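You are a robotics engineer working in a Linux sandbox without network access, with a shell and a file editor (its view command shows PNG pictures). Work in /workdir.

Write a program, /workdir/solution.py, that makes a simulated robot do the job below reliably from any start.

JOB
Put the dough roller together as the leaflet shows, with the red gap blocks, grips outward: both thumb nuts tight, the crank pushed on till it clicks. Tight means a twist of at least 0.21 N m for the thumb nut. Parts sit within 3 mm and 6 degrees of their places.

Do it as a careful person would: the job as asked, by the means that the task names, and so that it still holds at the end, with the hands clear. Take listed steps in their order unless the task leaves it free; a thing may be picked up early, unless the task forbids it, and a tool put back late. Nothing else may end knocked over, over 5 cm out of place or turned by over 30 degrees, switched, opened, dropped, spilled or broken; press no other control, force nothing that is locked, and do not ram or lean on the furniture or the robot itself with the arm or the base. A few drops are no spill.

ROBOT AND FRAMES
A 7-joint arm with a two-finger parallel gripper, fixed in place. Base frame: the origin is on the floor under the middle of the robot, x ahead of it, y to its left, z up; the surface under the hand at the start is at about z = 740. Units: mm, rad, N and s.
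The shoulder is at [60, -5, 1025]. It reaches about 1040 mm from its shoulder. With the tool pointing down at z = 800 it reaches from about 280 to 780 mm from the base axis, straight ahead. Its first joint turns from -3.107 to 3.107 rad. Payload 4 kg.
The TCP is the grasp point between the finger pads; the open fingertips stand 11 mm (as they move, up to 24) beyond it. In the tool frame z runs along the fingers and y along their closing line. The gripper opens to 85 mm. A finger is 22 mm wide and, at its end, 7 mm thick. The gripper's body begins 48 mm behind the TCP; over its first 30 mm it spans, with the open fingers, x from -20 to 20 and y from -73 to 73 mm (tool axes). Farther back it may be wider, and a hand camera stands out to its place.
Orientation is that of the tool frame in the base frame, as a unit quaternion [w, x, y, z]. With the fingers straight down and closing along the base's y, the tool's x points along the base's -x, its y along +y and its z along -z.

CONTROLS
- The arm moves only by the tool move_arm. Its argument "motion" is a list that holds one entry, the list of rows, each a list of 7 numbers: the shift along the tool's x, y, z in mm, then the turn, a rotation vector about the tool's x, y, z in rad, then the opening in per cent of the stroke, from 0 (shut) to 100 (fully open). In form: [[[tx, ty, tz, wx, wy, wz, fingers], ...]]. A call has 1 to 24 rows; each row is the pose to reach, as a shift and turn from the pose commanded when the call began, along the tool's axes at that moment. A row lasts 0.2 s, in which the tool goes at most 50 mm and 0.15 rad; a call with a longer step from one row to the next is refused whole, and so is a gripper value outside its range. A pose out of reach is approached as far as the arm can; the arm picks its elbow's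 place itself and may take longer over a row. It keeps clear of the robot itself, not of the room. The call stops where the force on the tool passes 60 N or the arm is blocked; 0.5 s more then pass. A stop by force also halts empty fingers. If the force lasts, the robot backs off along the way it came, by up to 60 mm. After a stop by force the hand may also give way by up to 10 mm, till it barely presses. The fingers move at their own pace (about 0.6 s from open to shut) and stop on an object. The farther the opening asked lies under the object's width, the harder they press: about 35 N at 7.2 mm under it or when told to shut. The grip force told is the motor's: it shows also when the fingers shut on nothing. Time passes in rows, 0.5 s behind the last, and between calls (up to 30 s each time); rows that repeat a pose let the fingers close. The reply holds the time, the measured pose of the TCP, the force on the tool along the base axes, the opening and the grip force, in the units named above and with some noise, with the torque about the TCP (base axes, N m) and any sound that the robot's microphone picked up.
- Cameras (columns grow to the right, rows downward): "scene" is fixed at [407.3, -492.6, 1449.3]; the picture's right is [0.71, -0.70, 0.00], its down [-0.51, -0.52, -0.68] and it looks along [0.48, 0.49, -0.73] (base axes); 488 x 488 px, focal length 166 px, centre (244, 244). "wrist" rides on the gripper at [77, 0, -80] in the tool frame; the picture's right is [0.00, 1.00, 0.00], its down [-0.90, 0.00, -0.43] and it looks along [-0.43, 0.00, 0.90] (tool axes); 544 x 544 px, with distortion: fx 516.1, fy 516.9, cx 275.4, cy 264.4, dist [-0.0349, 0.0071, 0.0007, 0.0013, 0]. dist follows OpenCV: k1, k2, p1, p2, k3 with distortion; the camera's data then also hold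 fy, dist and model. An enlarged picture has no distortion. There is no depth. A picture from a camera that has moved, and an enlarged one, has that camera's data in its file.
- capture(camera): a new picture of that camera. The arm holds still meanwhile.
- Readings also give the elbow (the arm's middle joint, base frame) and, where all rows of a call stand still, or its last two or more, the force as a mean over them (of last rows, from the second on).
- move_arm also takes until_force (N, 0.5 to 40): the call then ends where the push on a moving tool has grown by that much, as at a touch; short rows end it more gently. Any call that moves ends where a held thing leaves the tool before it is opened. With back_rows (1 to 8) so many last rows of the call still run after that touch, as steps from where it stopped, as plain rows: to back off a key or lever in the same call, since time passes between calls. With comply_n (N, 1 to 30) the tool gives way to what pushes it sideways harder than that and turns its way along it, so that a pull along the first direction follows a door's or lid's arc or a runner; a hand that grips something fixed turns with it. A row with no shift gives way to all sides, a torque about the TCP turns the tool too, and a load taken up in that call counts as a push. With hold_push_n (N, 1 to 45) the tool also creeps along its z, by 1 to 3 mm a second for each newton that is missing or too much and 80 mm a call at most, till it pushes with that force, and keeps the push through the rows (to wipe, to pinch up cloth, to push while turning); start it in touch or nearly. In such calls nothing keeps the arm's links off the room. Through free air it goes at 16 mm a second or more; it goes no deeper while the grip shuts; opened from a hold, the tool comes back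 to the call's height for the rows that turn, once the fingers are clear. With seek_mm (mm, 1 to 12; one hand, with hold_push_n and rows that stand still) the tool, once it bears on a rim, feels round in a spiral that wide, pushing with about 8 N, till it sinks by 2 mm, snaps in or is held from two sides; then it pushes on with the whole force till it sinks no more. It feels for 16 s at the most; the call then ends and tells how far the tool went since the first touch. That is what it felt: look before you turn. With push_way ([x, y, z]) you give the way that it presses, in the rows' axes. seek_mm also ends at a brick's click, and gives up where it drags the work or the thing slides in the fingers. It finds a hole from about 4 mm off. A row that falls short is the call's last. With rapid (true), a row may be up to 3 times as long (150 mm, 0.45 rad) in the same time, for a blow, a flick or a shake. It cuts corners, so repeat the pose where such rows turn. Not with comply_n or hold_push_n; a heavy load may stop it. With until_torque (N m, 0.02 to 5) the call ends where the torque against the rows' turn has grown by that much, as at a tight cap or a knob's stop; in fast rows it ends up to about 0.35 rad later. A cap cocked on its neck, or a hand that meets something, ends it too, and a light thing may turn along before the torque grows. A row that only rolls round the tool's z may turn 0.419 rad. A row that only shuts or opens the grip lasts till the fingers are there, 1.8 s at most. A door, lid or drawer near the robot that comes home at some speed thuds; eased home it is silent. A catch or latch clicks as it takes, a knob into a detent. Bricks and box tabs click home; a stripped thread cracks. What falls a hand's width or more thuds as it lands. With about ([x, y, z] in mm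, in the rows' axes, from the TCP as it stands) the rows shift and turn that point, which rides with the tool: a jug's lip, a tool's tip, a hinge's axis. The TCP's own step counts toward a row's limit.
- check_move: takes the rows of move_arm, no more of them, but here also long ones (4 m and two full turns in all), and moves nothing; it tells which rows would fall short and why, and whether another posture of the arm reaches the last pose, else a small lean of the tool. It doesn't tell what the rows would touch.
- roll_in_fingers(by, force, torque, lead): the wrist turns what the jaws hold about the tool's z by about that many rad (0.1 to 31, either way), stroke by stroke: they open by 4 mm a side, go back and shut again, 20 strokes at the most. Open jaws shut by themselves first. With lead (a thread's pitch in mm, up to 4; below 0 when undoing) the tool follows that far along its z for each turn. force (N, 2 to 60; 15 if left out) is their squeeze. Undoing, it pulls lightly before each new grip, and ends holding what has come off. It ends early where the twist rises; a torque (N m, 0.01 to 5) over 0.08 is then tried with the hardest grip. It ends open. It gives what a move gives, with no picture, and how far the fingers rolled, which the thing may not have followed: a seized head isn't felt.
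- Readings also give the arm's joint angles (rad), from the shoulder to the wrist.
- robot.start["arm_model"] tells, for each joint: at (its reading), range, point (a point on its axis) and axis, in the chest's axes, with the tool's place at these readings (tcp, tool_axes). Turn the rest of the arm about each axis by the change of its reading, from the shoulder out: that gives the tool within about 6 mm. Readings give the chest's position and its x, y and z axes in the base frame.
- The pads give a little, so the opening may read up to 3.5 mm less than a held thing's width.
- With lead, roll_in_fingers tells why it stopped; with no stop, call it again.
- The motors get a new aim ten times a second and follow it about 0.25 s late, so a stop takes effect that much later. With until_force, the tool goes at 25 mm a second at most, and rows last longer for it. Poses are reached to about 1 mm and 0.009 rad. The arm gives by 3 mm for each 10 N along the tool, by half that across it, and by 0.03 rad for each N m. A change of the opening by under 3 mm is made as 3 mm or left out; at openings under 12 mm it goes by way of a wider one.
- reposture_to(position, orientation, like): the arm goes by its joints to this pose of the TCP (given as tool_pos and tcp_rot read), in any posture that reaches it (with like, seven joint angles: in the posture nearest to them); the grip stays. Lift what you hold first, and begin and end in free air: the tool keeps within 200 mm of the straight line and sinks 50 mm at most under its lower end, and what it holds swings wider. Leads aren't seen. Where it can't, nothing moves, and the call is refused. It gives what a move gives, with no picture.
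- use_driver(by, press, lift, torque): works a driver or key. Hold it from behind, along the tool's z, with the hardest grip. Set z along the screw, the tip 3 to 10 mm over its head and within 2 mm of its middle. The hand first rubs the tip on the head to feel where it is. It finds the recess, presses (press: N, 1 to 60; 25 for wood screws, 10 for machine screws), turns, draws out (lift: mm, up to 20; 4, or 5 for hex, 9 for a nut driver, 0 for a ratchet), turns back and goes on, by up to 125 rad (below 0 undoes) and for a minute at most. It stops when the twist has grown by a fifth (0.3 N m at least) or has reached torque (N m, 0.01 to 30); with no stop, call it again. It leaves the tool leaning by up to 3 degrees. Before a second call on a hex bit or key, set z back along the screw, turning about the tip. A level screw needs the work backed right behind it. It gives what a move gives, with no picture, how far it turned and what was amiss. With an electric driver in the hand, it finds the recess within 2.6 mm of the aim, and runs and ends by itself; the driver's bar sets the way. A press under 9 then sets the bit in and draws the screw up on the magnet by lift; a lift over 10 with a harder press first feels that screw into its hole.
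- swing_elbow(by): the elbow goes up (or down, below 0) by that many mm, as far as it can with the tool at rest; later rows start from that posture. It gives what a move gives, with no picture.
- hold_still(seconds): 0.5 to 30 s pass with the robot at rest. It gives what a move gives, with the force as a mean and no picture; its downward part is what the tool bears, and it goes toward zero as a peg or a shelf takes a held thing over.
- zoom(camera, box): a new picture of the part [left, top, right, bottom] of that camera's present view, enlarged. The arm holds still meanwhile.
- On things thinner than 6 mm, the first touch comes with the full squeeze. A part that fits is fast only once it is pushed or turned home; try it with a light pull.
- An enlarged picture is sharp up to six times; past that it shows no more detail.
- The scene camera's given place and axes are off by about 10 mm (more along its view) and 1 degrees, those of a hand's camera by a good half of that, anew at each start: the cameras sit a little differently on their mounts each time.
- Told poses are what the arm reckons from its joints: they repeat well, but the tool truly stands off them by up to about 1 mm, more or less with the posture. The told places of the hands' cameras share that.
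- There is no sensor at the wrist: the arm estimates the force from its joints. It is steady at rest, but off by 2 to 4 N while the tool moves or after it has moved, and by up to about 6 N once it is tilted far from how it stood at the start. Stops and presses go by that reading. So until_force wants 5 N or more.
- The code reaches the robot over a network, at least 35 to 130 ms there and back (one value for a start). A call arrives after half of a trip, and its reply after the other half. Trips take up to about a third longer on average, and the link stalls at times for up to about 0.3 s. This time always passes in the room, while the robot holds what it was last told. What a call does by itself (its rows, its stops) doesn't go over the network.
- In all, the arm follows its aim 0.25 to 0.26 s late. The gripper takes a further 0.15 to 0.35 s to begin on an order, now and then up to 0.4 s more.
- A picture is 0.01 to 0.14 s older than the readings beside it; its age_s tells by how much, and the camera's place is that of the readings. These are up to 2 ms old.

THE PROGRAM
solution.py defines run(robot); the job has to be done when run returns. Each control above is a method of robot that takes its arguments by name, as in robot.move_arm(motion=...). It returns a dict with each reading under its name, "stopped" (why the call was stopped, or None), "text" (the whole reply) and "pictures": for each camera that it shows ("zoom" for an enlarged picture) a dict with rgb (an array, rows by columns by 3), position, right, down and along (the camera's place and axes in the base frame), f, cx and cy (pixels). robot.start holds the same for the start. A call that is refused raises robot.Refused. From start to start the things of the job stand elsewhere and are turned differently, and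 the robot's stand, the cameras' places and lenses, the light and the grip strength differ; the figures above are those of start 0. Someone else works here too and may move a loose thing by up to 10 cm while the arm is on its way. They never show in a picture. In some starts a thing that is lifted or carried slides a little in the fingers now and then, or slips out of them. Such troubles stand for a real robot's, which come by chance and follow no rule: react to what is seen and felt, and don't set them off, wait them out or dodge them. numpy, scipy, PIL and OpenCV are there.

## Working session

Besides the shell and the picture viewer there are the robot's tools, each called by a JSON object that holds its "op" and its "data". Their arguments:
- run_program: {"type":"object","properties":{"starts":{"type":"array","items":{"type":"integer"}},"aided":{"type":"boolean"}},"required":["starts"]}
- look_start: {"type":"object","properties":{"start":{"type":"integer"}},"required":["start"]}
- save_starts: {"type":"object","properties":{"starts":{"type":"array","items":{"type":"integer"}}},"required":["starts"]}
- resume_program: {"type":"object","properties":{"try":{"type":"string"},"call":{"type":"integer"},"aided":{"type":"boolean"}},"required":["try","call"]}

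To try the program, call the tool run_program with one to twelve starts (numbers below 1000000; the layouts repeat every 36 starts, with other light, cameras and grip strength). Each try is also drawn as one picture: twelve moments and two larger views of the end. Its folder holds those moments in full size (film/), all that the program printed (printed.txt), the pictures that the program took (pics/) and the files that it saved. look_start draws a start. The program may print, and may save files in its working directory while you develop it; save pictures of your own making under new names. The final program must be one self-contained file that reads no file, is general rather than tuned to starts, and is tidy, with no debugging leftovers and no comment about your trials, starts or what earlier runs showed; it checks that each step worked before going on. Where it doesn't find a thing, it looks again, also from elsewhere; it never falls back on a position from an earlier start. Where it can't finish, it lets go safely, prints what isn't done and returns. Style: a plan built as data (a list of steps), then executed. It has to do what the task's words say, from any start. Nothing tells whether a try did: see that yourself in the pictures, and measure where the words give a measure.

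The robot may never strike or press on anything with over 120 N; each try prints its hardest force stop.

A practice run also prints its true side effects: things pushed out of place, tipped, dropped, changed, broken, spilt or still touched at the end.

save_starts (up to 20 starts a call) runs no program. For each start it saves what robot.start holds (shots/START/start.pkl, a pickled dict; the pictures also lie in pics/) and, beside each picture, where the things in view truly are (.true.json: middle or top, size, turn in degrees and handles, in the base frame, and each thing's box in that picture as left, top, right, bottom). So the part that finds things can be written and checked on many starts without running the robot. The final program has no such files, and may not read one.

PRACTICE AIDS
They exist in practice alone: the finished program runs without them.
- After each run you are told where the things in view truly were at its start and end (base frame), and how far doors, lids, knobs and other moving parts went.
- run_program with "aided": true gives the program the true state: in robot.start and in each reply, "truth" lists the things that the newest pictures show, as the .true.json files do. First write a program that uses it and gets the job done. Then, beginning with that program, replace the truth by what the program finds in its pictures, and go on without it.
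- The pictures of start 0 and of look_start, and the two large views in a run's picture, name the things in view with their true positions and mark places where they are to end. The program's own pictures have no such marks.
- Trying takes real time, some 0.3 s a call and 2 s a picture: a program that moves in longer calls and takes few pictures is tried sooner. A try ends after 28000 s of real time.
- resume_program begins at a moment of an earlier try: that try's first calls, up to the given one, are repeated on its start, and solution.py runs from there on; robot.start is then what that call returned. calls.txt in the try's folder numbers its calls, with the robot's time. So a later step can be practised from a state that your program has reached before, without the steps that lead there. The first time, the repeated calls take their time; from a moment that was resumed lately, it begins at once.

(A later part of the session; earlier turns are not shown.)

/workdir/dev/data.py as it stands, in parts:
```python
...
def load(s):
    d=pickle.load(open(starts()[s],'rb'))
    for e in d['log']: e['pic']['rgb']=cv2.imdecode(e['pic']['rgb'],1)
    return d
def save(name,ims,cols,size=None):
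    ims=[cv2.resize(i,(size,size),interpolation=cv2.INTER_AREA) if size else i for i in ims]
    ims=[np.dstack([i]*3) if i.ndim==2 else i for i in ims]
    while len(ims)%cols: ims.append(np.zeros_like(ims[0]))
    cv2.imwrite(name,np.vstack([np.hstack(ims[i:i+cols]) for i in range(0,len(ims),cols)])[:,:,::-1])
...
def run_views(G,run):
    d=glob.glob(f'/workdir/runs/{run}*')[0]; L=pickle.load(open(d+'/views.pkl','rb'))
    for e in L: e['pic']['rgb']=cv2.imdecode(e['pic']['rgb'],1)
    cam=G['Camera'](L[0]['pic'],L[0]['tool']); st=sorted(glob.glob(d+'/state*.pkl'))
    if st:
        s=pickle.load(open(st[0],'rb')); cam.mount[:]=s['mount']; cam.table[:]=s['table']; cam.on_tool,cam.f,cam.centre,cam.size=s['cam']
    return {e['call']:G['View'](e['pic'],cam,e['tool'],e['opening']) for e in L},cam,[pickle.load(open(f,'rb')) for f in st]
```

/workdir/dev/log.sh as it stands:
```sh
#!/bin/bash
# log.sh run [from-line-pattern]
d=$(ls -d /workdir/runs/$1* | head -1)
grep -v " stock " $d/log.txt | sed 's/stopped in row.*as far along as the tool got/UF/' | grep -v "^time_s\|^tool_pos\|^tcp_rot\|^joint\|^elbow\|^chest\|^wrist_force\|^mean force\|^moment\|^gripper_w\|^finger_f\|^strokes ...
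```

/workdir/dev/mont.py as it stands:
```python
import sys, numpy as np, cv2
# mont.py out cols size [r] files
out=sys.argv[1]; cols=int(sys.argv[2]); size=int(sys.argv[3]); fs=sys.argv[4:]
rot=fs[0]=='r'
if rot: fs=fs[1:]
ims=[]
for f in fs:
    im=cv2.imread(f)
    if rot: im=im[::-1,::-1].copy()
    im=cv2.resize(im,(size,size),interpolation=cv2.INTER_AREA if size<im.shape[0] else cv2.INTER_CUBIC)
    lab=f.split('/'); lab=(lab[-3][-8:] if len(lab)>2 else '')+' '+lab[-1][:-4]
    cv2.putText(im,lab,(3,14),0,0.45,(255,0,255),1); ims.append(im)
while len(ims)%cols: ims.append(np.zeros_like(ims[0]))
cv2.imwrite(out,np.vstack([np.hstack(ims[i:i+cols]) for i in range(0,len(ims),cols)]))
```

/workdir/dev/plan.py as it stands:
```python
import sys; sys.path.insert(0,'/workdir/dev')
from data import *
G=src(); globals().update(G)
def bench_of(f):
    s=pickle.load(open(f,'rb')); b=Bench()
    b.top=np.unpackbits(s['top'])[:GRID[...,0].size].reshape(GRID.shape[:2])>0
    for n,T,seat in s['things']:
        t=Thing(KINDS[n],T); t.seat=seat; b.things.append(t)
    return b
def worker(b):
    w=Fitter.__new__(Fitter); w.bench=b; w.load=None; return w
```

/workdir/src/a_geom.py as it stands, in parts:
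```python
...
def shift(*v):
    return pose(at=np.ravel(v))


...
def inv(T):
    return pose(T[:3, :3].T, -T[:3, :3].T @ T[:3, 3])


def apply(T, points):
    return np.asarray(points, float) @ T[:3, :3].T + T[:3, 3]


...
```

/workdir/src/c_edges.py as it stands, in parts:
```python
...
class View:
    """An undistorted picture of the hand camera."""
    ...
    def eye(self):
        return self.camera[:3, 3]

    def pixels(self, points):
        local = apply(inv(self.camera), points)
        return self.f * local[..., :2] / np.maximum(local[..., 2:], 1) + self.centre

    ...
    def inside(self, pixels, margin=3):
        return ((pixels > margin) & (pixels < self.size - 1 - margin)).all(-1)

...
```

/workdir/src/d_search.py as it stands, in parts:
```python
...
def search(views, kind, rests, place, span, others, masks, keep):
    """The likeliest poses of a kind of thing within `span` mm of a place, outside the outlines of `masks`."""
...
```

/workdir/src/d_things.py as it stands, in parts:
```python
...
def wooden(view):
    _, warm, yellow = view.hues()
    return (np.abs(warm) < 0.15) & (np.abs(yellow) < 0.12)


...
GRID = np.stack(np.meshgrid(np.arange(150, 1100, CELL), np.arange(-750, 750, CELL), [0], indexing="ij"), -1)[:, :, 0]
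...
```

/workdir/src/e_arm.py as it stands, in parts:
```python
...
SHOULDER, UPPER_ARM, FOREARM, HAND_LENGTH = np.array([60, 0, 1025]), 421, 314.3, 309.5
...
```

View /tmp/m.jpg

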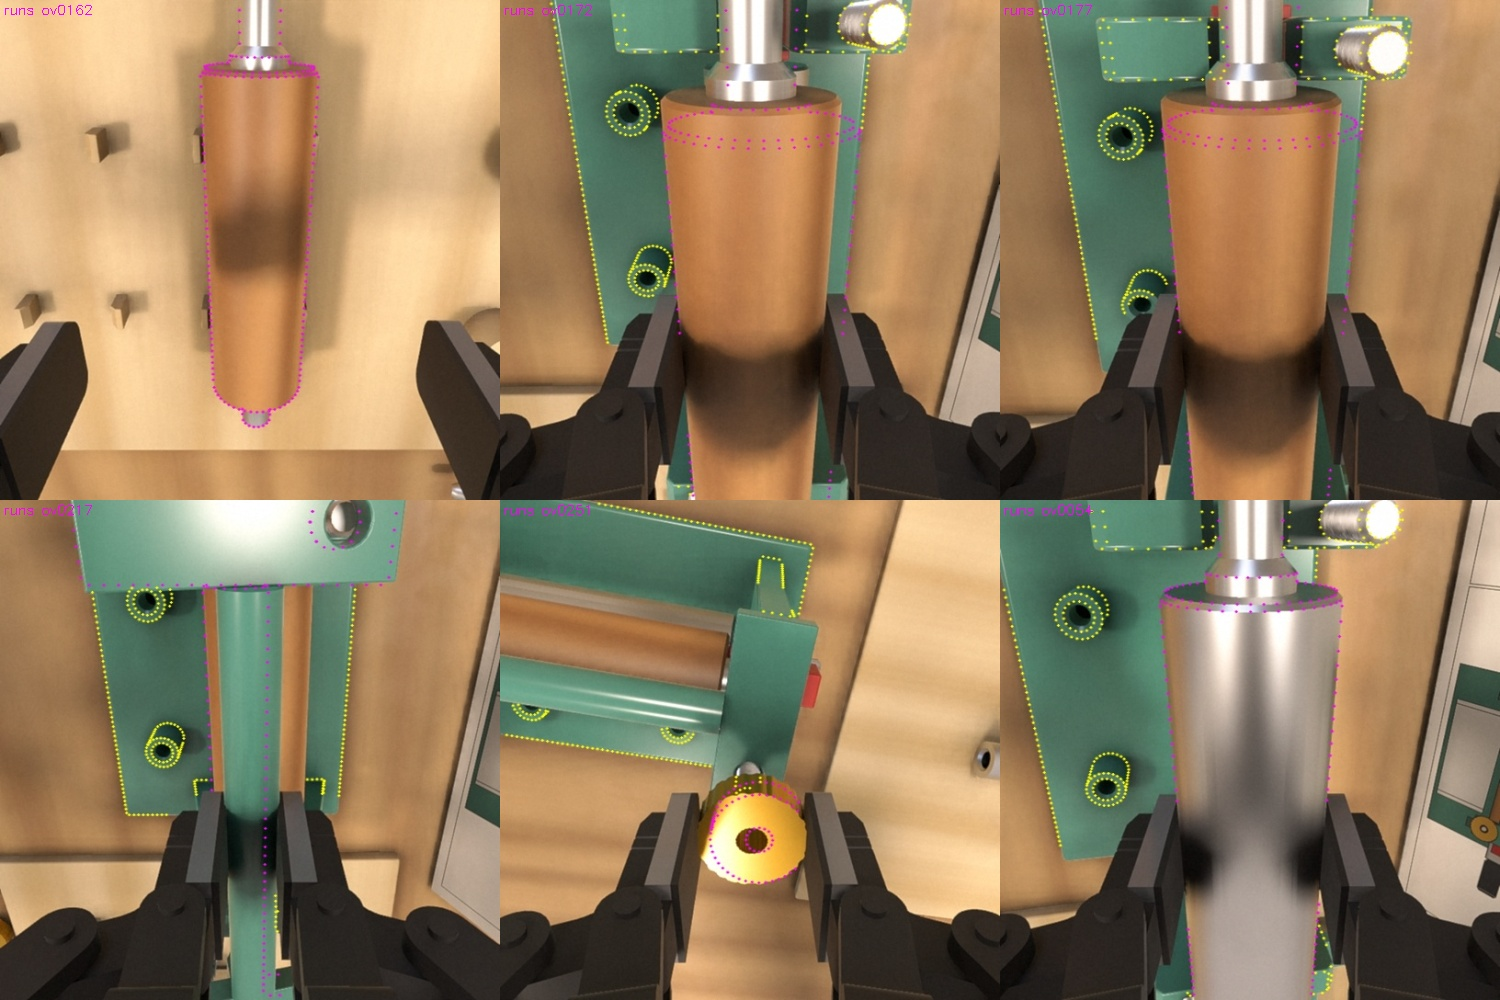

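```bash
cd /workdir && cat > dev/t20.py <<'E'
from plan import *
for d in sorted(glob.glob('/workdir/runs/01[7-9]_start*')):
    st=sorted(glob.glob(d+'/state*.pkl'))
    if not st: continue
    b=bench_of(st[0]); P=GRID[b.top][:,:2]
    r=cv2.minAreaRect(P.astype(np.float32))
    parts=np.vstack([apply(t.pose,t.shape.corners) for t in b.things if t.name not in('leaflet',)])
    print(d[-12:],'x',P[:,0].min(),P[:,0].max(),'y',P[:,1].min(),P[:,1].max(),'rect',np.round(r[2]),'things x %.0f %.0f y %.0f %.0f'%(parts[:,0].min(),parts[:,0].max(),parts[:,1].min(),parts[:,1].max()))
E
cd dev && python t20.py; cd ..; W=170 dev/log.sh 019_start0 | tail -32; W=170 dev/log.sh 019_start2 | tail -30
```

```text
/017_start10 x 278 1006 y -534 602 rect 90.0 things x 471 776 y -393 460
s/017_start3 x 278 1014 y -526 618 rect 0.0 things x 444 810 y -345 474
/018_start10 x 270 1006 y -534 602 rect 90.0 things x 471 777 y -393 460
/018_start11 x 238 974 y -614 506 rect 90.0 things x 358 744 y -455 380
/018_start13 x 230 974 y -366 626 rect 90.0 things x 440 788 y -237 587
s/018_start3 x 278 1014 y -526 610 rect 90.0 things x 443 810 y -345 473
s/019_start0 x 230 974 y -606 514 rect 90.0 things x 379 713 y -459 362
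s/019_start1 x 214 958 y -582 554 rect 90.0 things x 368 722 y -463 475
/019_start13 x 230 974 y -366 626 rect 90.0 things x 440 788 y -237 587
/019_start15 x 326 1006 y -598 506 rect 90.0 things x 523 860 y -437 343
s/019_start2 x 230 974 y -598 458 rect 90.0 things x 371 723 y -507 309
/019_start32 x 278 1006 y -606 506 rect 90.0 things x 375 831 y -458 382
s/019_start4 x 222 966 y -542 610 rect 0.0 things x 410 749 y -357 446
s/019_start9 x 230 974 y -462 618 rect 90.0 things x 459 803 y -281 526
  32    41s c10 calibrated [1.5 7.0 -0.2 | -0.2 0.6 0.0] 0.68
  32    41s c36 STEP steel roller into the slots
  38    75s c36 inspect steel roller 0.59 <663.4 -351.4 769.0 yaw90 tilt1>
  41    75s c39 plan steel roller site 1 width 36 cost 0.50 3.00 4.77 lean 0.43 9.98 roll -59.56 -92.20 early 0 open 54 54 tries 0
  44    80s c39 before grasp 0.57 [0.9 -0.3 0.2 | 0.3 0.0 -0.1]
  48    86s c39 gripped 35.50 34.60 [1.9 -1.3 0.4]
  49    88s c39 lifted 35.50 [0.8 -2.2 -4.1]
  54    93s c39 in hand 0.84 [0.4 -0.7 -0.4 | 0.0 -0.3 -0.1]
  54    93s c39 frame 0.54 [0.8 -0.2 0.3 | 0.0 -0.0 0.1]
  56    98s c39 fed in 0.88 [0.4 1.0 5.3] None
  65   108s c40 frame 0.63 [-0.3 0.3 0.6 | 0.0 0.0 -0.2]
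  65   108s c40 at seat? steel roller 0.70 0.51 0.71
  65   108s c40 STEP red gap block into its slot, grip outward, crank side
  71   116s c43 inspect red block 0.77 <557.3 123.4 750.6 yaw170 tilt90>
  74   116s c83 plan red block site 22 width 32 cost 9.00 5.96 2.04 lean 4.08 0.00 roll 68.74 -70.39 early 2 open 50 50 tries 0
  78   151s c83 before grasp 0.80 [-0.9 -0.0 0.2 | -0.1 -0.2 -0.3]
  82   158s c83 gripped 32.50 34.70 [0.2 -0.5 0.9]
  83   159s c83 lifted 32.50 [0.7 0.9 -1.3]
  88   164s c84 in hand 0.75 [0.1 0.2 0.4 | 0.1 0.3 -0.0]
  89   166s c84 fed in -1.44 [1.0 -0.6 1.0] None
  97   175s c84 TROUBLE stopped in row 12: the force on the tool passed its limit at 63 N (the readings are from after the stop) <346.3 467.2 908.1 yaw79 tilt170>
  99   176s c84 TROUBLE stopped in row 2: the force on the tool passed its limit at 65 N (the readings are from after the stop) <352.8 462.5 910.9 yaw82 tilt174>
 101   177s c84 TROUBLE stopped in row 2: the force on the tool passed its limit at 65 N (the readings are from after the stop) <352.1 464.1 911.7 yaw82 tilt172>
 103   178s c84 TROUBLE stopped in row 2: the force on the tool passed its limit at 65 N (the readings are from after the stop) <349.6 462.8 913.8 yaw82 tilt173>
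 105   180s c84 TROUBLE stopped in row 2: the force on the tool passed its limit at 63 N (the readings are from after the stop) <351.1 463.0 914.8 yaw83 tilt173>
 107   181s c84 TROUBLE stopped in row 2: the force on the tool passed its limit at 65 N (the readings are from after the stop) <351.8 463.7 914.0 yaw83 tilt174>
 109   182s c84 TROUBLE stopped in row 2: the force on the tool passed its limit at 63 N (the readings are from after the stop) <350.3 464.0 913.7 yaw83 tilt173>
 111   183s c84 TROUBLE stopped in row 2: the force on the tool passed its limit at 65 N (the readings are from after the stop) <348.6 463.3 914.5 yaw83 tilt173>
 296   605s c102 frame 0.46 [-0.1 -0.5 0.0 | 0.0 0.0 -0.3]
 298   608s c102 fed in 10.22 [0.5 -0.2 1.6] UF
 299   673s c102 rolled 7.15 time_s: 672.8
fingers rolled: 16.755
 300   745s c102 rolled 4.75 time_s: 745.2
fingers rolled: 15.708
 301   784s c102 rolled 3.93 time_s: 784.2
fingers rolled: 5.166
stopped: the twist at the wrist rose to the torque asked for
 310   792s c102 frame 0.70 [1.0 0.5 -0.0 | -0.0 -0.0 0.3]
 310   792s c102 at seat? thumb nut 0.57 0.46 0.62
 310   792s c102 STEP feed table into its sockets
 316   801s c104 inspect feed table 0.24 <492.3 -431.6 750.5 yaw20 tilt0>
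 325   813s c109 find again feed table 0.61 <498.5 -406.2 753.5 yaw20 tilt68>
 325   813s c165 find askew feed table 0.61 <498.5 -406.2 753.5 yaw20 tilt68>
 331   849s c167 inspect feed table 0.74 <498.5 -406.4 753.4 yaw20 tilt68>
 334   849s c178 plan feed table site 22 width 4.60 cost 0.10 3.01 2.01 lean 2.21 1.50 roll -29.33 -58.39 early 2 open 22.60 22.60 tries 0
 337   865s c178 before grasp 0.67 [0.3 -0.1 -0.0 | -0.6 -0.1 0.2]
 341   873s c178 gripped 5.10 37.50 [0.0 -0.9 3.4]
 342   874s c178 lifted 4.80 [-0.5 -0.8 0.2]
 348   885s c178 in hand 0.62 [-0.5 -0.1 0.0 | -0.2 -0.3 -0.5]
 349   886s c178 fed in -0.31 [0.0 0.1 1.4] None
 357   897s c178 TROUBLE a pose was out of reach <430.2 406.4 921.1 yaw75 tilt178>
 359   898s c178 TROUBLE a pose was out of reach <430.0 407.0 920.3 yaw74 tilt178>
 361   898s c178 TROUBLE a pose was out of reach <429.9 406.9 920.4 yaw74 tilt178>
 363   899s c178 TROUBLE a pose was out of reach <429.9 407.0 920.3 yaw74 tilt178>
 365   900s c178 TROUBLE a pose was out of reach <429.9 407.0 920.3 yaw74 tilt178>
 367   901s c178 TROUBLE a pose was out of reach <429.9 407.0 920.3 yaw74 tilt178>
 369   902s c178 TROUBLE a pose was out of reach <429.9 407.0 920.3 yaw74 tilt178>
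 371   903s c179 TROUBLE a pose was out of reach <429.9 407.0 920.3 yaw74 tilt178>
```

```bash
cd /workdir && ls shots | tr '\n' ' '; python dev/mont.py /tmp/m.jpg 6 300 $(for s in $(seq 0 35); do ls shots/$s/pics/*scene.png 2>/dev/null; done)
```

```text
0 1 10 11 12 13 14 15 16 17 18 19 2 20 21 22 23 24 25 26 27 28 29 3 30 31 32 33 34 35 4 5 6 7 8 9 
```

View /tmp/m.jpg

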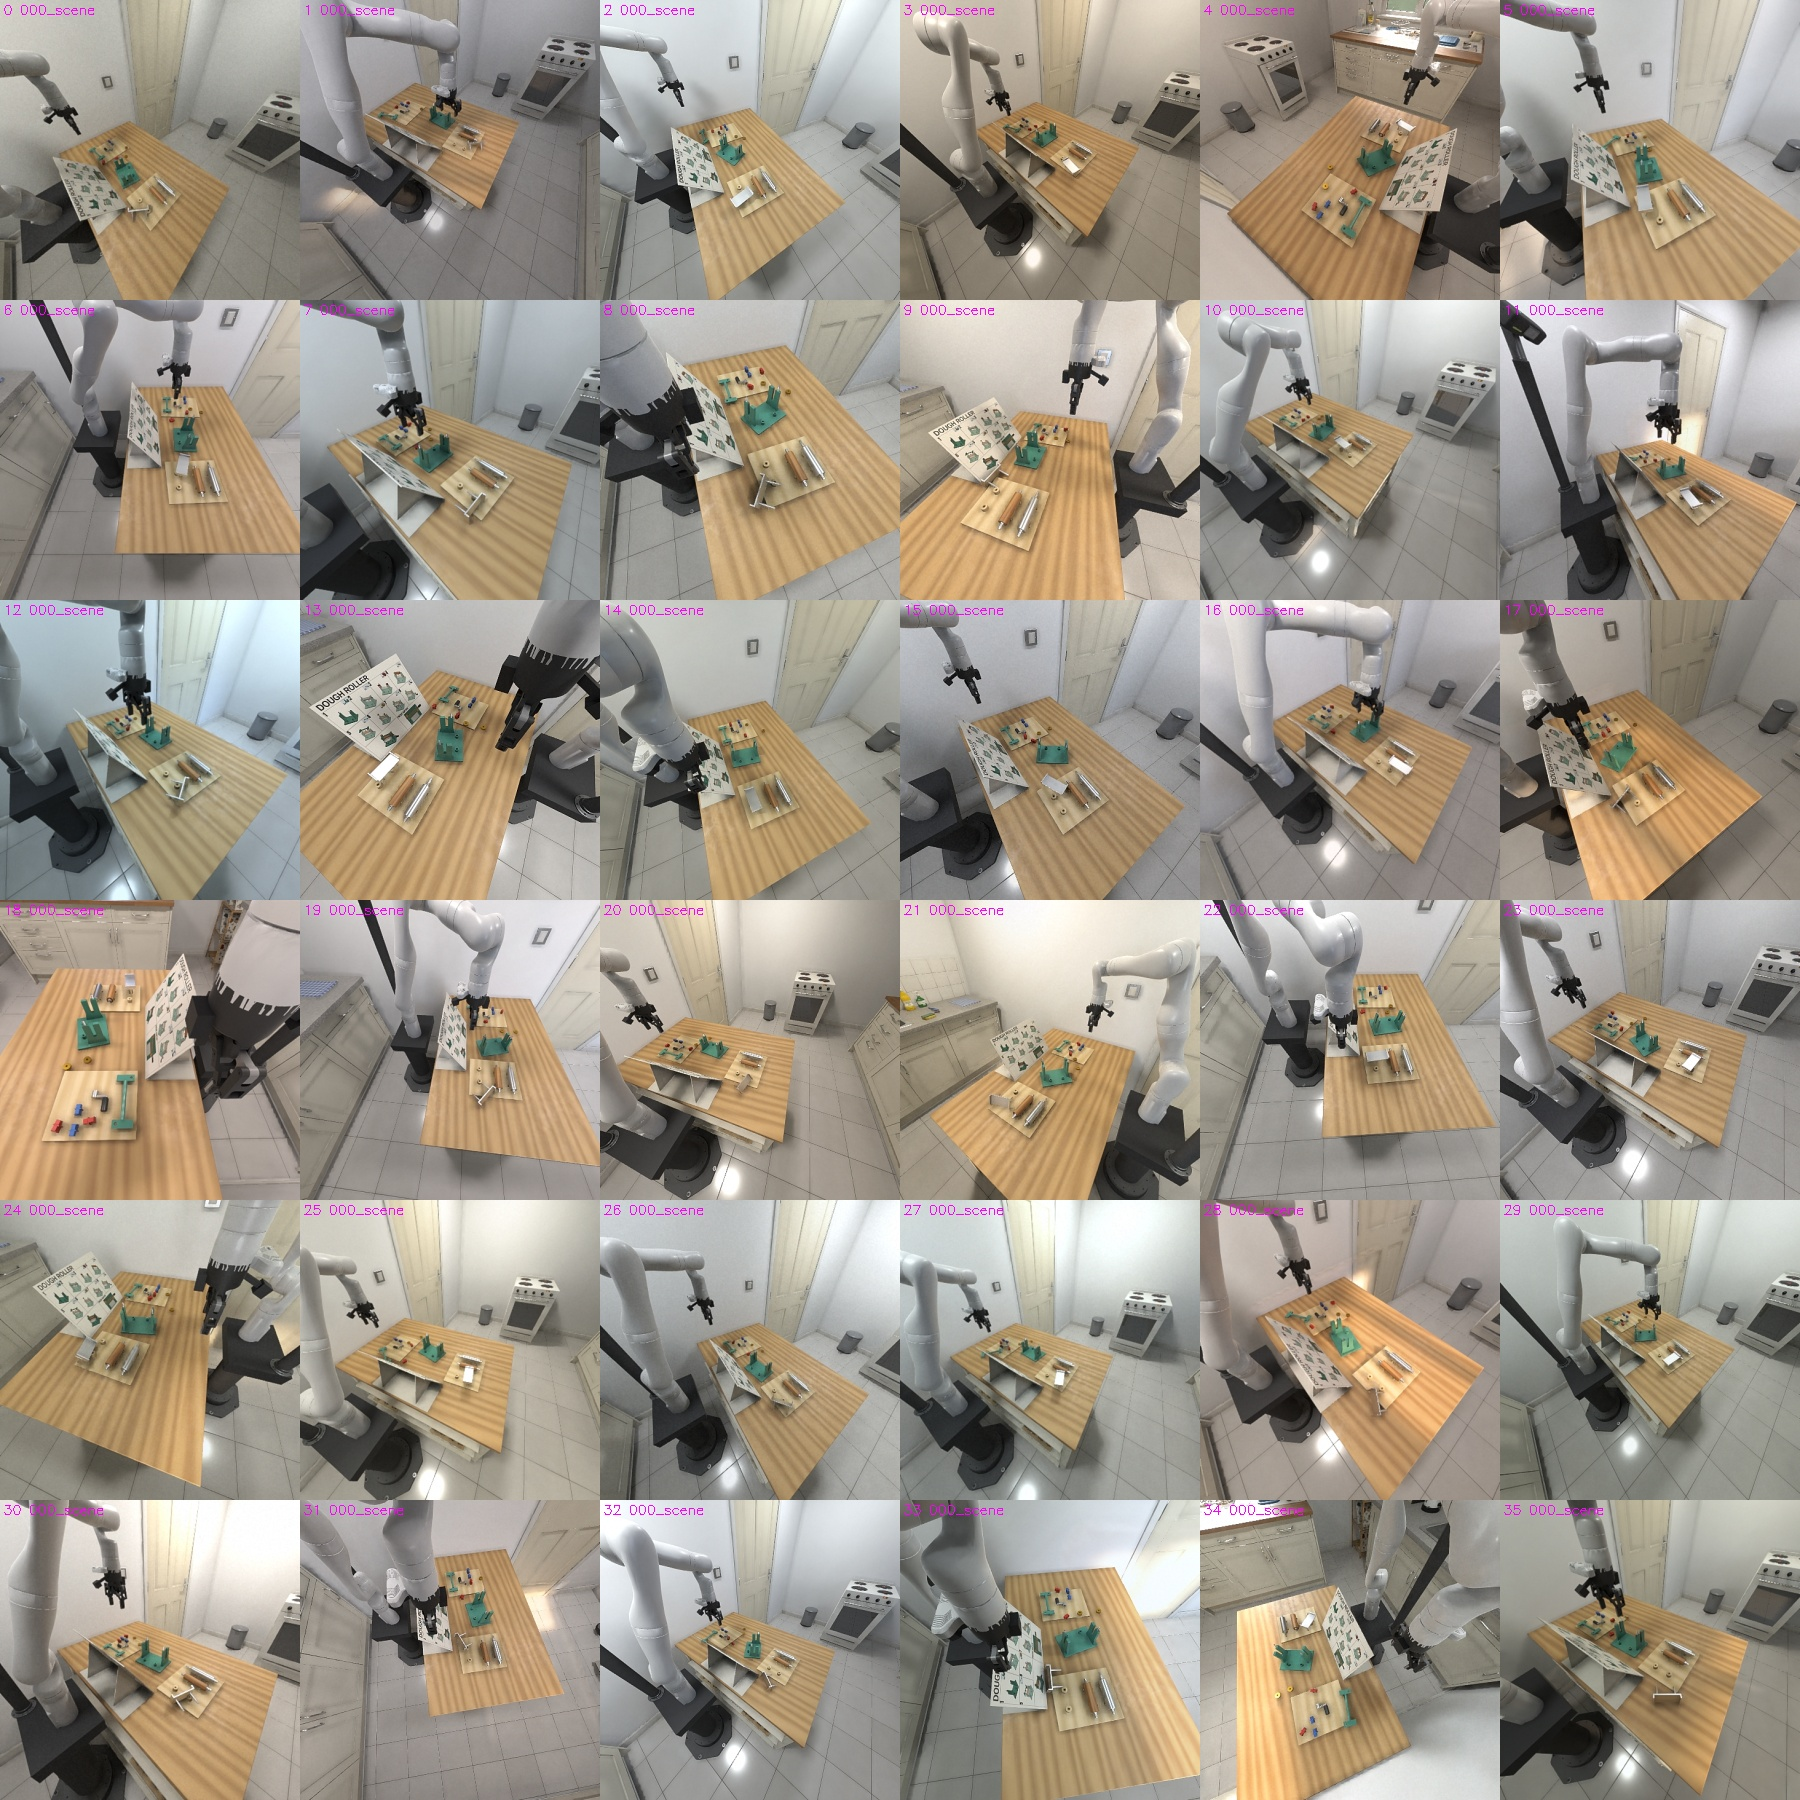

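```bash
cd /workdir && cat > dev/t21.py <<'E'
from plan import *
import re,json
for s in range(36):
    st=pickle.load(open(f'/workdir/shots/{s}/start.pkl','rb')); p=np.array(st['pictures']['scene']['position'])
    out=f"{s} cam {np.round(p)} tool {np.round(st['tool_pos'])}"
    for d in sorted(glob.glob(f'/workdir/runs/01[7-9]_start{s}')):
        best=1e9
        for l in open(d+'/replies.txt'):
            m=re.search(r'tool_pos: (\[.*?\]).*tcp_rot: (\[.*?\]).*elbow: (\[.*?\])',l)
            if not m: continue
            t,q,e=(np.array(json.loads(g)) for g in m.groups())
            R=Rotation.from_quat([*q[1:],q[0]]).as_matrix(); w=t-309.5*R[:,2]
            pts=np.vstack([np.linspace(t,w,10),np.linspace(w,e,10),np.linspace(e,SHOULDER,10)])
            best=min(best,np.linalg.norm(pts-p,axis=1).min())
        out+=f' | {best:.0f}'
    print(out)
E
cd dev && python t21.py
```

```text
0 cam [ 407. -493. 1449.] tool [ 419.  188. 1079.] | 196
1 cam [  57. -496. 1448.] tool [ 503. -206. 1013.] | 341
2 cam [ 405. -641. 1449.] tool [ 347.  300. 1045.] | 161
3 cam [  58. -493. 1450.] tool [ 425.  261. 1005.] | 295 | 352
4 cam [ 405.  492. 1448.] tool [ 500. -213. 1054.] | 168
5 cam [ 405. -639. 1292.] tool [ 456.   55. 1075.]
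6 cam [ 400. -641. 1448.] tool [ 526.   16. 1019.]
7 cam [ 229. -493. 1290.] tool [ 476.  -98. 1019.]
8 cam [ 402. -493. 1287.] tool [ 331. -320. 1042.]
9 cam [ 403.  639. 1290.] tool [ 444.  119. 1086.] | 172
10 cam [  58. -644. 1449.] tool [ 538.   76. 1019.] | 449 | 448
11 cam [  58. -638. 1294.] tool [ 389. -245. 1108.] | 273
12 cam [ 227. -641. 1290.] tool [ 457. -248. 1053.]
13 cam [ 404.  493. 1287.] tool [ 365.  279. 1083.] | 110 | 73
14 cam [ 403. -492. 1448.] tool [ 324. -275. 1099.]
15 cam [ 405. -492. 1448.] tool [ 471.  272. 1052.] | 194
16 cam [  57. -494. 1448.] tool [ 483. -211. 1048.]
17 cam [ 405. -642. 1448.] tool [ 399. -229. 1109.]
18 cam [ 400.  491. 1287.] tool [ 297.  351. 1053.]
19 cam [ 399. -641. 1448.] tool [ 448. -170. 1041.]
20 cam [  60. -497. 1449.] tool [ 419.  188. 1054.]
21 cam [ 227.  640. 1451.] tool [ 462. -177. 1054.]
22 cam [ 400. -642. 1447.] tool [ 403. -325. 1016.]
23 cam [  58. -495. 1448.] tool [ 422.  205. 1025.]
24 cam [ 403.  641. 1289.] tool [ 343.  306. 1024.]
25 cam [  60. -495. 1450.] tool [ 486.  244. 1036.]
26 cam [ 226. -490. 1450.] tool [ 394.  237. 1108.]
27 cam [  60. -644. 1451.] tool [ 440.  137. 1050.]
28 cam [ 225. -494. 1448.] tool [ 480.  154. 1012.]
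29 cam [  57. -643. 1449.] tool [ 528. -129. 1020.]
30 cam [  59. -492. 1292.] tool [ 447.  108. 1109.]
31 cam [ 401. -496. 1445.] tool [ 370. -273. 1101.]
32 cam [  58. -494. 1450.] tool [ 452.  101. 1040.] | 342
33 cam [ 401. -494. 1446.] tool [ 308. -293. 1089.]
34 cam [ 398.  494. 1446.] tool [ 185.  421. 1066.]
35 cam [ 228. -494. 1288.] tool [ 489. -109. 1038.]
```

```bash
cd /workdir && cat > dev/t22.py <<'E'
from plan import *
import json
for s in range(36):
    st=pickle.load(open(f'/workdir/shots/{s}/start.pkl','rb')); pic=st['pictures']['scene']
    class C: mount=np.eye(4); table=np.zeros(3,np.float32)
    v=View(pic,C,shift(0,0,-5000),85); v.hand=[]
    P=np.array([(x,y,740) for x in range(400,900,10) for y in range(-300,300,10)]); px=v.pixels(P).astype(int); ok=v.inside(px)
    T=v.tones[px[ok,1],px[ok,0]]; T=T[T[:,1]+T[:,2]>np.percentile(T[:,1]+T[:,2],55)]
    C.table[:]=np.median(T,0)
    G2=np.stack(np.meshgrid(np.arange(300,1000,8),np.arange(-1200,1200,8),[740],indexing='ij'),-1)[:,:,0]
    w=cv2.remap(wooden(v).astype(np.float32),v.pixels(G2).astype(np.float32),None,cv2.INTER_LINEAR)
    c=np.flatnonzero((w>0.5).sum(0)>30)
    tr=json.load(open(glob.glob(f'/workdir/shots/{s}/pics/*scene.true.json')[0]))
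    tr=tr if isinstance(tr,list) else tr.get('things',tr)
    ys={t['name']:np.round(t.get('middle',t.get('top'))[:2]) for t in tr}
    print(s,G2[0,c[0],1],G2[0,c[-1],1],'leaflet',ys.get('dough roller leaflet'),'frame',ys.get('dough roller frame'),'ymin/max',min(p[1] for p in ys.values()),max(p[1] for p in ys.values()))
E
cd dev && python t22.py
```

```text
Traceback (most recent call last):
  File "/workdir/dev/t22.py", line 15, in <module>
    ys={t['name']:np.round(t.get('middle',t.get('top'))[:2]) for t in tr}
                           ~~~~~~~~~~~~~~~~~~~~~~~~~~~~^^^^
TypeError: 'NoneType' object is not subscriptable
```

```bash
cd /workdir && head -c 700 shots/0/pics/*scene.true.json; sed -i "s/np.round(t.get('middle',t.get('top'))\[:2\])/np.round(next(v for k,v in t.items() if k.startswith(('middle','top')))[:2])/" dev/t22.py; cd dev; python t22.py
```

```text
{"time_s": 0.0, "things": [{"name": "dough roller frame", "centre": [535.0, -82.0, 813.0], "size": [190.0, 135.0, 146.0], "yaw": 77.0, "tilt": 0, "foot_top_z": [740.0, 886.0], "box": [185, 253, 228, 308]}, {"name": "steel roller", "centre": [664.0, -340.0, 768.0], "size": [36.0, 36.0, 186.0], "yaw": 0.0, "tilt": 90, "foot_top_z": [749.0, 787.0], "box": [250, 287, 285, 320]}, {"name": "wooden roller", "centre": [589.0, -350.0, 768.0], "size": [36.0, 36.0, 166.0], "yaw": 0.0, "tilt": 90, "foot_top_z": [749.0, 787.0], "box": [241, 301, 273, 334]}, {"name": "feed table", "centre": [437.0, -354.0, 770.0], "size": [116.0, 54.0, 78.0], "yaw": -38.0, "tilt": 68, "foot_top_z": [727.0, 813.0], "box": Traceback (most recent call last):
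  File "/workdir/dev/t22.py", line 15, in <module>
    ys={t['name']:np.round(next(v for k,v in t.items() if k.startswith(('middle','top')))[:2]) for t in tr}
                           ~~~~^^^^^^^^^^^^^^^^^^^^^^^^^^^^^^^^^^^^^^^^^^^^^^^^^^^^^^^^^^
StopIteration
```

```bash
cd /workdir && sed -i "s/k.startswith(('middle','top'))/k.startswith(('centre','middle','top'))/" dev/t22.py; cd dev; python t22.py
```

```text
0 -664 528 leaflet [305. -63.] frame [535. -82.] ymin/max -354.0 334.0
1 -592 592 leaflet [302.  -9.] frame [649. -39.] ymin/max -407.0 403.0
2 -688 488 leaflet None frame [538. -65.] ymin/max -425.0 256.0
3 -552 672 leaflet [352.  12.] frame [617.  70.] ymin/max -284.0 419.0
4 -424 632 leaflet [305.  40.] frame [528.   7.] ymin/max -309.0 401.0
5 -696 488 leaflet [ 355. -110.] frame [ 613. -135.] ymin/max -400.0 269.0
6 -640 640 leaflet [355. -69.] frame [612. -80.] ymin/max -365.0 332.0
7 -656 496 leaflet [355. -60.] frame [602. -52.] ymin/max -368.0 311.0
8 -656 512 leaflet [355. -60.] frame [627. -52.] ymin/max -410.0 269.0
9 -464 680 leaflet None frame [661.  84.] ymin/max -169.0 416.0
10 -552 648 leaflet [347.   5.] frame [608.  31.] ymin/max -278.0 350.0
11 -656 520 leaflet [305. -60.] frame [610. -66.] ymin/max -360.0 286.0
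12 -688 488 leaflet [ 355. -110.] frame [687. -74.] ymin/max -449.0 183.0
13 -376 800 leaflet None frame [562. 182.] ymin/max -149.0 479.0
14 -648 552 leaflet [305. -60.] frame [547. -48.] ymin/max -356.0 218.0
15 -640 560 leaflet [407.  45.] frame [730. -48.] ymin/max -329.0 319.0
16 -696 424 leaflet [ 306. -102.] frame [ 647. -102.] ymin/max -437.0 255.0
17 -656 520 leaflet [305. -60.] frame [537. -68.] ymin/max -340.0 224.0
18 -560 592 leaflet [305.  40.] frame [645.   9.] ymin/max -282.0 419.0
19 -664 528 leaflet [351. -71.] frame [624. -82.] ymin/max -414.0 233.0
20 -608 568 leaflet [304.  15.] frame [640.   5.] ymin/max -319.0 382.0
21 -568 608 leaflet None frame [593.  31.] ymin/max -390.0 346.0
22 -664 480 leaflet [405. -60.] frame [688. -54.] ymin/max -327.0 308.0
23 -696 496 leaflet [ 355. -110.] frame [ 574. -123.] ymin/max -455.0 280.0
24 -624 648 leaflet None frame [635.  97.] ymin/max -233.0 367.0
25 -648 552 leaflet [355. -60.] frame [671. -56.] ymin/max -404.0 319.0
26 -608 552 leaflet [405. -23.] frame [612. -46.] ymin/max -348.0 319.0
27 -648 504 leaflet [ 358. -127.] frame [681. -55.] ymin/max -419.0 261.0
28 -704 464 leaflet [ 299. -114.] frame [542. -79.] ymin/max -463.0 275.0
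29 -624 536 leaflet [299.  -7.] frame [568. -10.] ymin/max -360.0 372.0
30 -624 536 leaflet [309.  20.] frame [583. -16.] ymin/max -332.0 347.0
31 -672 488 leaflet [351. -90.] frame [662. -58.] ymin/max -350.0 235.0
32 -672 496 leaflet [355. -60.] frame [627. -88.] ymin/max -355.0 341.0
33 -736 448 leaflet [ 304. -205.] frame [585. -99.] ymin/max -394.0 273.0
34 -264 776 leaflet [313. 165.] frame [632. 158.] ymin/max -123.0 544.0
35 -648 512 leaflet [362. -76.] frame [581. -73.] ymin/max -419.0 233.0
```

```bash
cd /workdir && grep "stock" runs/019_start2/log.txt | cut -c1-120; python - <<'E'
import json,glob
for s in range(36):
    d={}
    for f in glob.glob(f'/workdir/shots/{s}/pics/*.true.json'):
        for t in json.load(open(f))['things']: d[t['name'],tuple(t['centre'])]=t
    print(s,[(n[:9],t['centre'],t['tilt']) for (n,_),t in d.items() if n.startswith('feed') or (t['tilt']>10 and not n.endswith(('roller','leaflet','crank')))])
E
```

```text
  19    17s c7 stock leaflet 0.79 <395.6 -119.0 741.3 yaw89 tilt1>
  19    17s c8 stock frame 0.67 <538.5 -64.3 739.5 yaw-64 tilt0>
  32    43s c12 stock bridge 0.70 <404.7 221.3 757.5 yaw-92 tilt30>
  32    43s c13 stock board 0.73 <568.8 -389.6 741.8 yaw91 tilt2>
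  32    43s c14 stock board 0.70 <570.3 178.8 739.8 yaw90 tilt1>
  32    43s c15 stock wooden roller 0.63 <588.9 -398.9 767.0 yaw91 tilt1>
  32    43s c16 stock steel roller 0.47 <663.6 -397.9 767.7 yaw91 tilt0>
  32    43s c18 stock red block 0.68 <487.0 241.3 752.9 yaw-110 tilt5>
  32    43s c20 stock red block 0.63 <571.5 254.1 751.5 yaw80 tilt4>
  32    43s c22 stock blue block 0.60 <614.4 266.7 749.2 yaw88 tilt1>
  32    43s c23 stock blue block 0.58 <614.7 211.0 751.5 yaw-91 tilt3>
  32    43s c24 stock thumb nut 0.64 <708.1 40.7 741.3 yaw-26 tilt0>
  32    43s c26 stock thumb nut 0.58 <651.3 86.0 751.6 yaw-11 tilt1>
  32    43s c27 stock crank 0.56 <572.6 170.0 762.0 yaw90 tilt1>
  32    43s c47 stock feed table 0.61 <471.3 -428.9 745.9 yaw-170 tilt2>
0 [('feed tabl', [437.0, -354.0, 770.0], 68), ('red gap b', [555.0, 111.0, 750.0], 90)]
1 [('feed tabl', [545.0, -407.0, 768.0], 67)]
2 [('feed tabl', [470.0, -425.0, 789.0], 0), ('top bridg', [404.0, 223.0, 755.0], 29)]
3 [('feed tabl', [485.0, -284.0, 789.0], 0)]
4 [('feed tabl', [476.0, -309.0, 789.0], 0)]
5 [('feed tabl', [506.0, -345.0, 789.0], 0), ('red gap b', [617.0, 51.0, 750.0], 90)]
6 [('feed tabl', [560.0, -301.0, 789.0], 0), ('red gap b', [549.0, 95.0, 750.0], 90)]
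7 [('feed tabl', [485.0, -368.0, 775.0], 85), ('red gap b', [602.0, 85.0, 750.0], 90)]
8 [('feed tabl', [491.0, -410.0, 784.0], 110)]
9 [('feed tabl', [754.0, 297.0, 762.0], 77)]
10 [('feed tabl', [556.0, -220.0, 789.0], 0)]
11 [('feed tabl', [468.0, -360.0, 789.0], 0)]
12 [('feed tabl', [513.0, -449.0, 775.0], 85)]
13 [('feed tabl', [717.0, 441.0, 789.0], 0)]
14 [('feed tabl', [480.0, -344.0, 789.0], 0)]
15 [('feed tabl', [605.0, -245.0, 789.0], 0)]
16 [('feed tabl', [512.0, -437.0, 789.0], 0), ('red gap b', [480.0, 53.0, 756.0], 90)]
17 [('feed tabl', [443.0, -335.0, 774.0], 63)]
18 [('feed tabl', [483.0, -282.0, 789.0], 0)]
19 [('feed tabl', [540.0, -414.0, 770.0], 75)]
20 [('feed tabl', [424.0, -319.0, 765.0], 65)]
21 [('feed tabl', [737.0, 346.0, 768.0], 67)]
22 [('feed tabl', [581.0, -309.0, 789.0], 0), ('red gap b', [550.0, 76.0, 750.0], 90)]
23 [('feed tabl', [541.0, -455.0, 789.0], 0)]
24 [('feed tabl', [803.0, 367.0, 775.0], 42)]
25 [('feed tabl', [534.0, -404.0, 789.0], 0), ('red gap b', [499.0, 85.0, 750.0], 90)]
26 [('feed tabl', [544.0, -348.0, 775.0], 44), ('red gap b', [646.0, 151.0, 750.0], 90)]
27 [('feed tabl', [518.0, -419.0, 789.0], 0)]
28 [('feed tabl', [431.0, -463.0, 764.0], 67)]
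29 [('feed tabl', [493.0, -360.0, 789.0], 0)]
30 [('feed tabl', [454.0, -332.0, 774.0], 82)]
31 [('feed tabl', [523.0, -253.0, 775.0], 83), ('red gap b', [575.0, 94.0, 750.0], 90)]
32 [('feed tabl', [445.0, -355.0, 762.0], 77), ('red gap b', [574.0, 100.0, 753.0], 40), ('thumb nut', [750.0, 114.0, 752.0], 44)]
33 [('feed tabl', [442.0, -290.0, 762.0], 77)]
34 [('feed tabl', [490.0, -57.0, 789.0], 0)]
35 [('feed tabl', [443.0, -419.0, 762.0], 77), ('red gap b', [576.0, 79.0, 750.0], 90)]
```

```bash
cd /workdir && W=150 dev/log.sh 019_start2 | grep -n "STEP\|TROUBLE\|before grasp\|SOUND\|plan" | head -40; python dev/mont.py /tmp/m.jpg 4 400 runs/019_start2/film/*.png 2>/dev/null || ls runs/019_start2/film
```

```text
2:  32    43s c47 STEP steel roller into the slots
4:  41    82s c51 plan steel roller site 1 width 36 cost 0.50 13.54 3.51 lean 10.00 9.98 roll 126.68 -59.97 early 0 open 54 54 tries 0
5:  45    93s c51 before grasp 0.63 [-0.5 -0.6 0.1 | 0.1 0.0 0.0]
13:  67   126s c52 STEP red gap block into its slot, grip outward, crank side
15:  76   134s c57 plan red block site 1 width 14 cost 0.00 5.82 3.27 lean 19.57 19.99 roll -128.25 -40.66 early 0 open 32 32 tries 0
16:  79   143s c57 before grasp 0.73 [0.2 -0.3 -0.2 | 0.1 0.0 -0.1]
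25: 101   175s c58 STEP red gap block into its slot, grip outward, other side
27: 110   183s c63 plan red block site 1 width 14 cost 0.00 9.30 3.86 lean 19.19 20.02 roll 44.77 98.23 early 0 open 23 32 tries 0
28: 113   190s c63 before grasp 0.87 [0.1 0.0 -0.2 | -0.0 0.2 -0.1]
37: 134   220s c64 STEP wooden roller into the slots
42: 158   248s c77 plan wooden roller site 1 width 36 cost 0.50 4.45 2.00 lean 0.07 0.04 roll -54.37 -56.87 early 0 open 54 54 tries 0
43: 161   260s c77 before grasp 0.76 [-0.1 0.1 0.0 | -0.1 -0.0 -0.0]
51: 182   288s c78 STEP bridge onto the studs
53: 191   296s c82 plan bridge site 1 width 13.80 cost 0.00 3.52 5.25 lean 14.42 15.05 roll 47.86 -50.52 early 0 open 31.80 31.80 tries 0
54: 194   304s c82 before grasp 0.75 [-0.3 -0.3 -0.1 | -0.1 0.1 0.0]
62: 216   333s c83 STEP thumb nut tight on its stud, crank side
64: 225   339s c89 plan thumb nut site 1 width 29.50 cost 0.00 3.00 2.33 lean 0.21 0.11 roll -43.02 50.97 early 0 open 47.50 47.50 tries 0
65: 228   346s c89 before grasp 0.79 [0.1 0.4 0.1 | -0.2 0.0 -0.0]
68: 235   355s c89 TROUBLE stopped in row 1: the held thing left the tool <651.8 87.2 807.3 yaw-35 tilt180>
70: 247   365s c95 plan thumb nut site 1 width 29.50 cost 0.00 3.20 2.33 lean 0.46 0.11 roll -50.93 50.97 early 0 open 47.50 47.50 tries 0
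71: 250   375s c95 before grasp 0.81 [0.2 0.2 -0.0 | -0.1 0.1 0.0]
86: 274   576s c95 STEP thumb nut tight on its stud, other side
88: 283   583s c101 plan thumb nut site 1 width 29.50 cost 0.00 3.27 2.00 lean 0.82 0.09 roll -85.66 34.33 early 0 open 47.50 47.50 tries 0
89: 286   590s c101 before grasp 0.82 [0.4 0.1 -0.0 | -0.0 0.2 0.0]
104: 310   792s c102 STEP feed table into its sockets
109: 334   849s c178 plan feed table site 22 width 4.60 cost 0.10 3.01 2.01 lean 2.21 1.50 roll -29.33 -58.39 early 2 open 22.60 22.60 tries 0
110: 337   865s c178 before grasp 0.67 [0.3 -0.1 -0.0 | -0.6 -0.1 0.2]
115: 357   897s c178 TROUBLE a pose was out of reach <430.2 406.4 921.1 yaw75 tilt178>
116: 359   898s c178 TROUBLE a pose was out of reach <430.0 407.0 920.3 yaw74 tilt178>
117: 361   898s c178 TROUBLE a pose was out of reach <429.9 406.9 920.4 yaw74 tilt178>
118: 363   899s c178 TROUBLE a pose was out of reach <429.9 407.0 920.3 yaw74 tilt178>
119: 365   900s c178 TROUBLE a pose was out of reach <429.9 407.0 920.3 yaw74 tilt178>
120: 367   901s c178 TROUBLE a pose was out of reach <429.9 407.0 920.3 yaw74 tilt178>
121: 369   902s c178 TROUBLE a pose was out of reach <429.9 407.0 920.3 yaw74 tilt178>
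122: 371   903s c179 TROUBLE a pose was out of reach <429.9 407.0 920.3 yaw74 tilt178>
```

```bash
cd /workdir && cat > dev/t23.py <<'E'
from plan import *
V,cam,st=run_views(G,'019_start2')
P=np.array([480,-415,780.]); ims=[]
for c,v in V.items():
    if v.inside(v.pixels(P),-40) and apply(inv(v.camera),P)[2]>50:
        im=np.ascontiguousarray(v.rgb).copy(); cv2.putText(im,str(c),(5,40),0,1.4,(255,0,255),3); ims.append(im)
print(len(ims)); save('/tmp/m.jpg',ims[:20],5,320)
E
cd dev && python t23.py
```

```text
21
```

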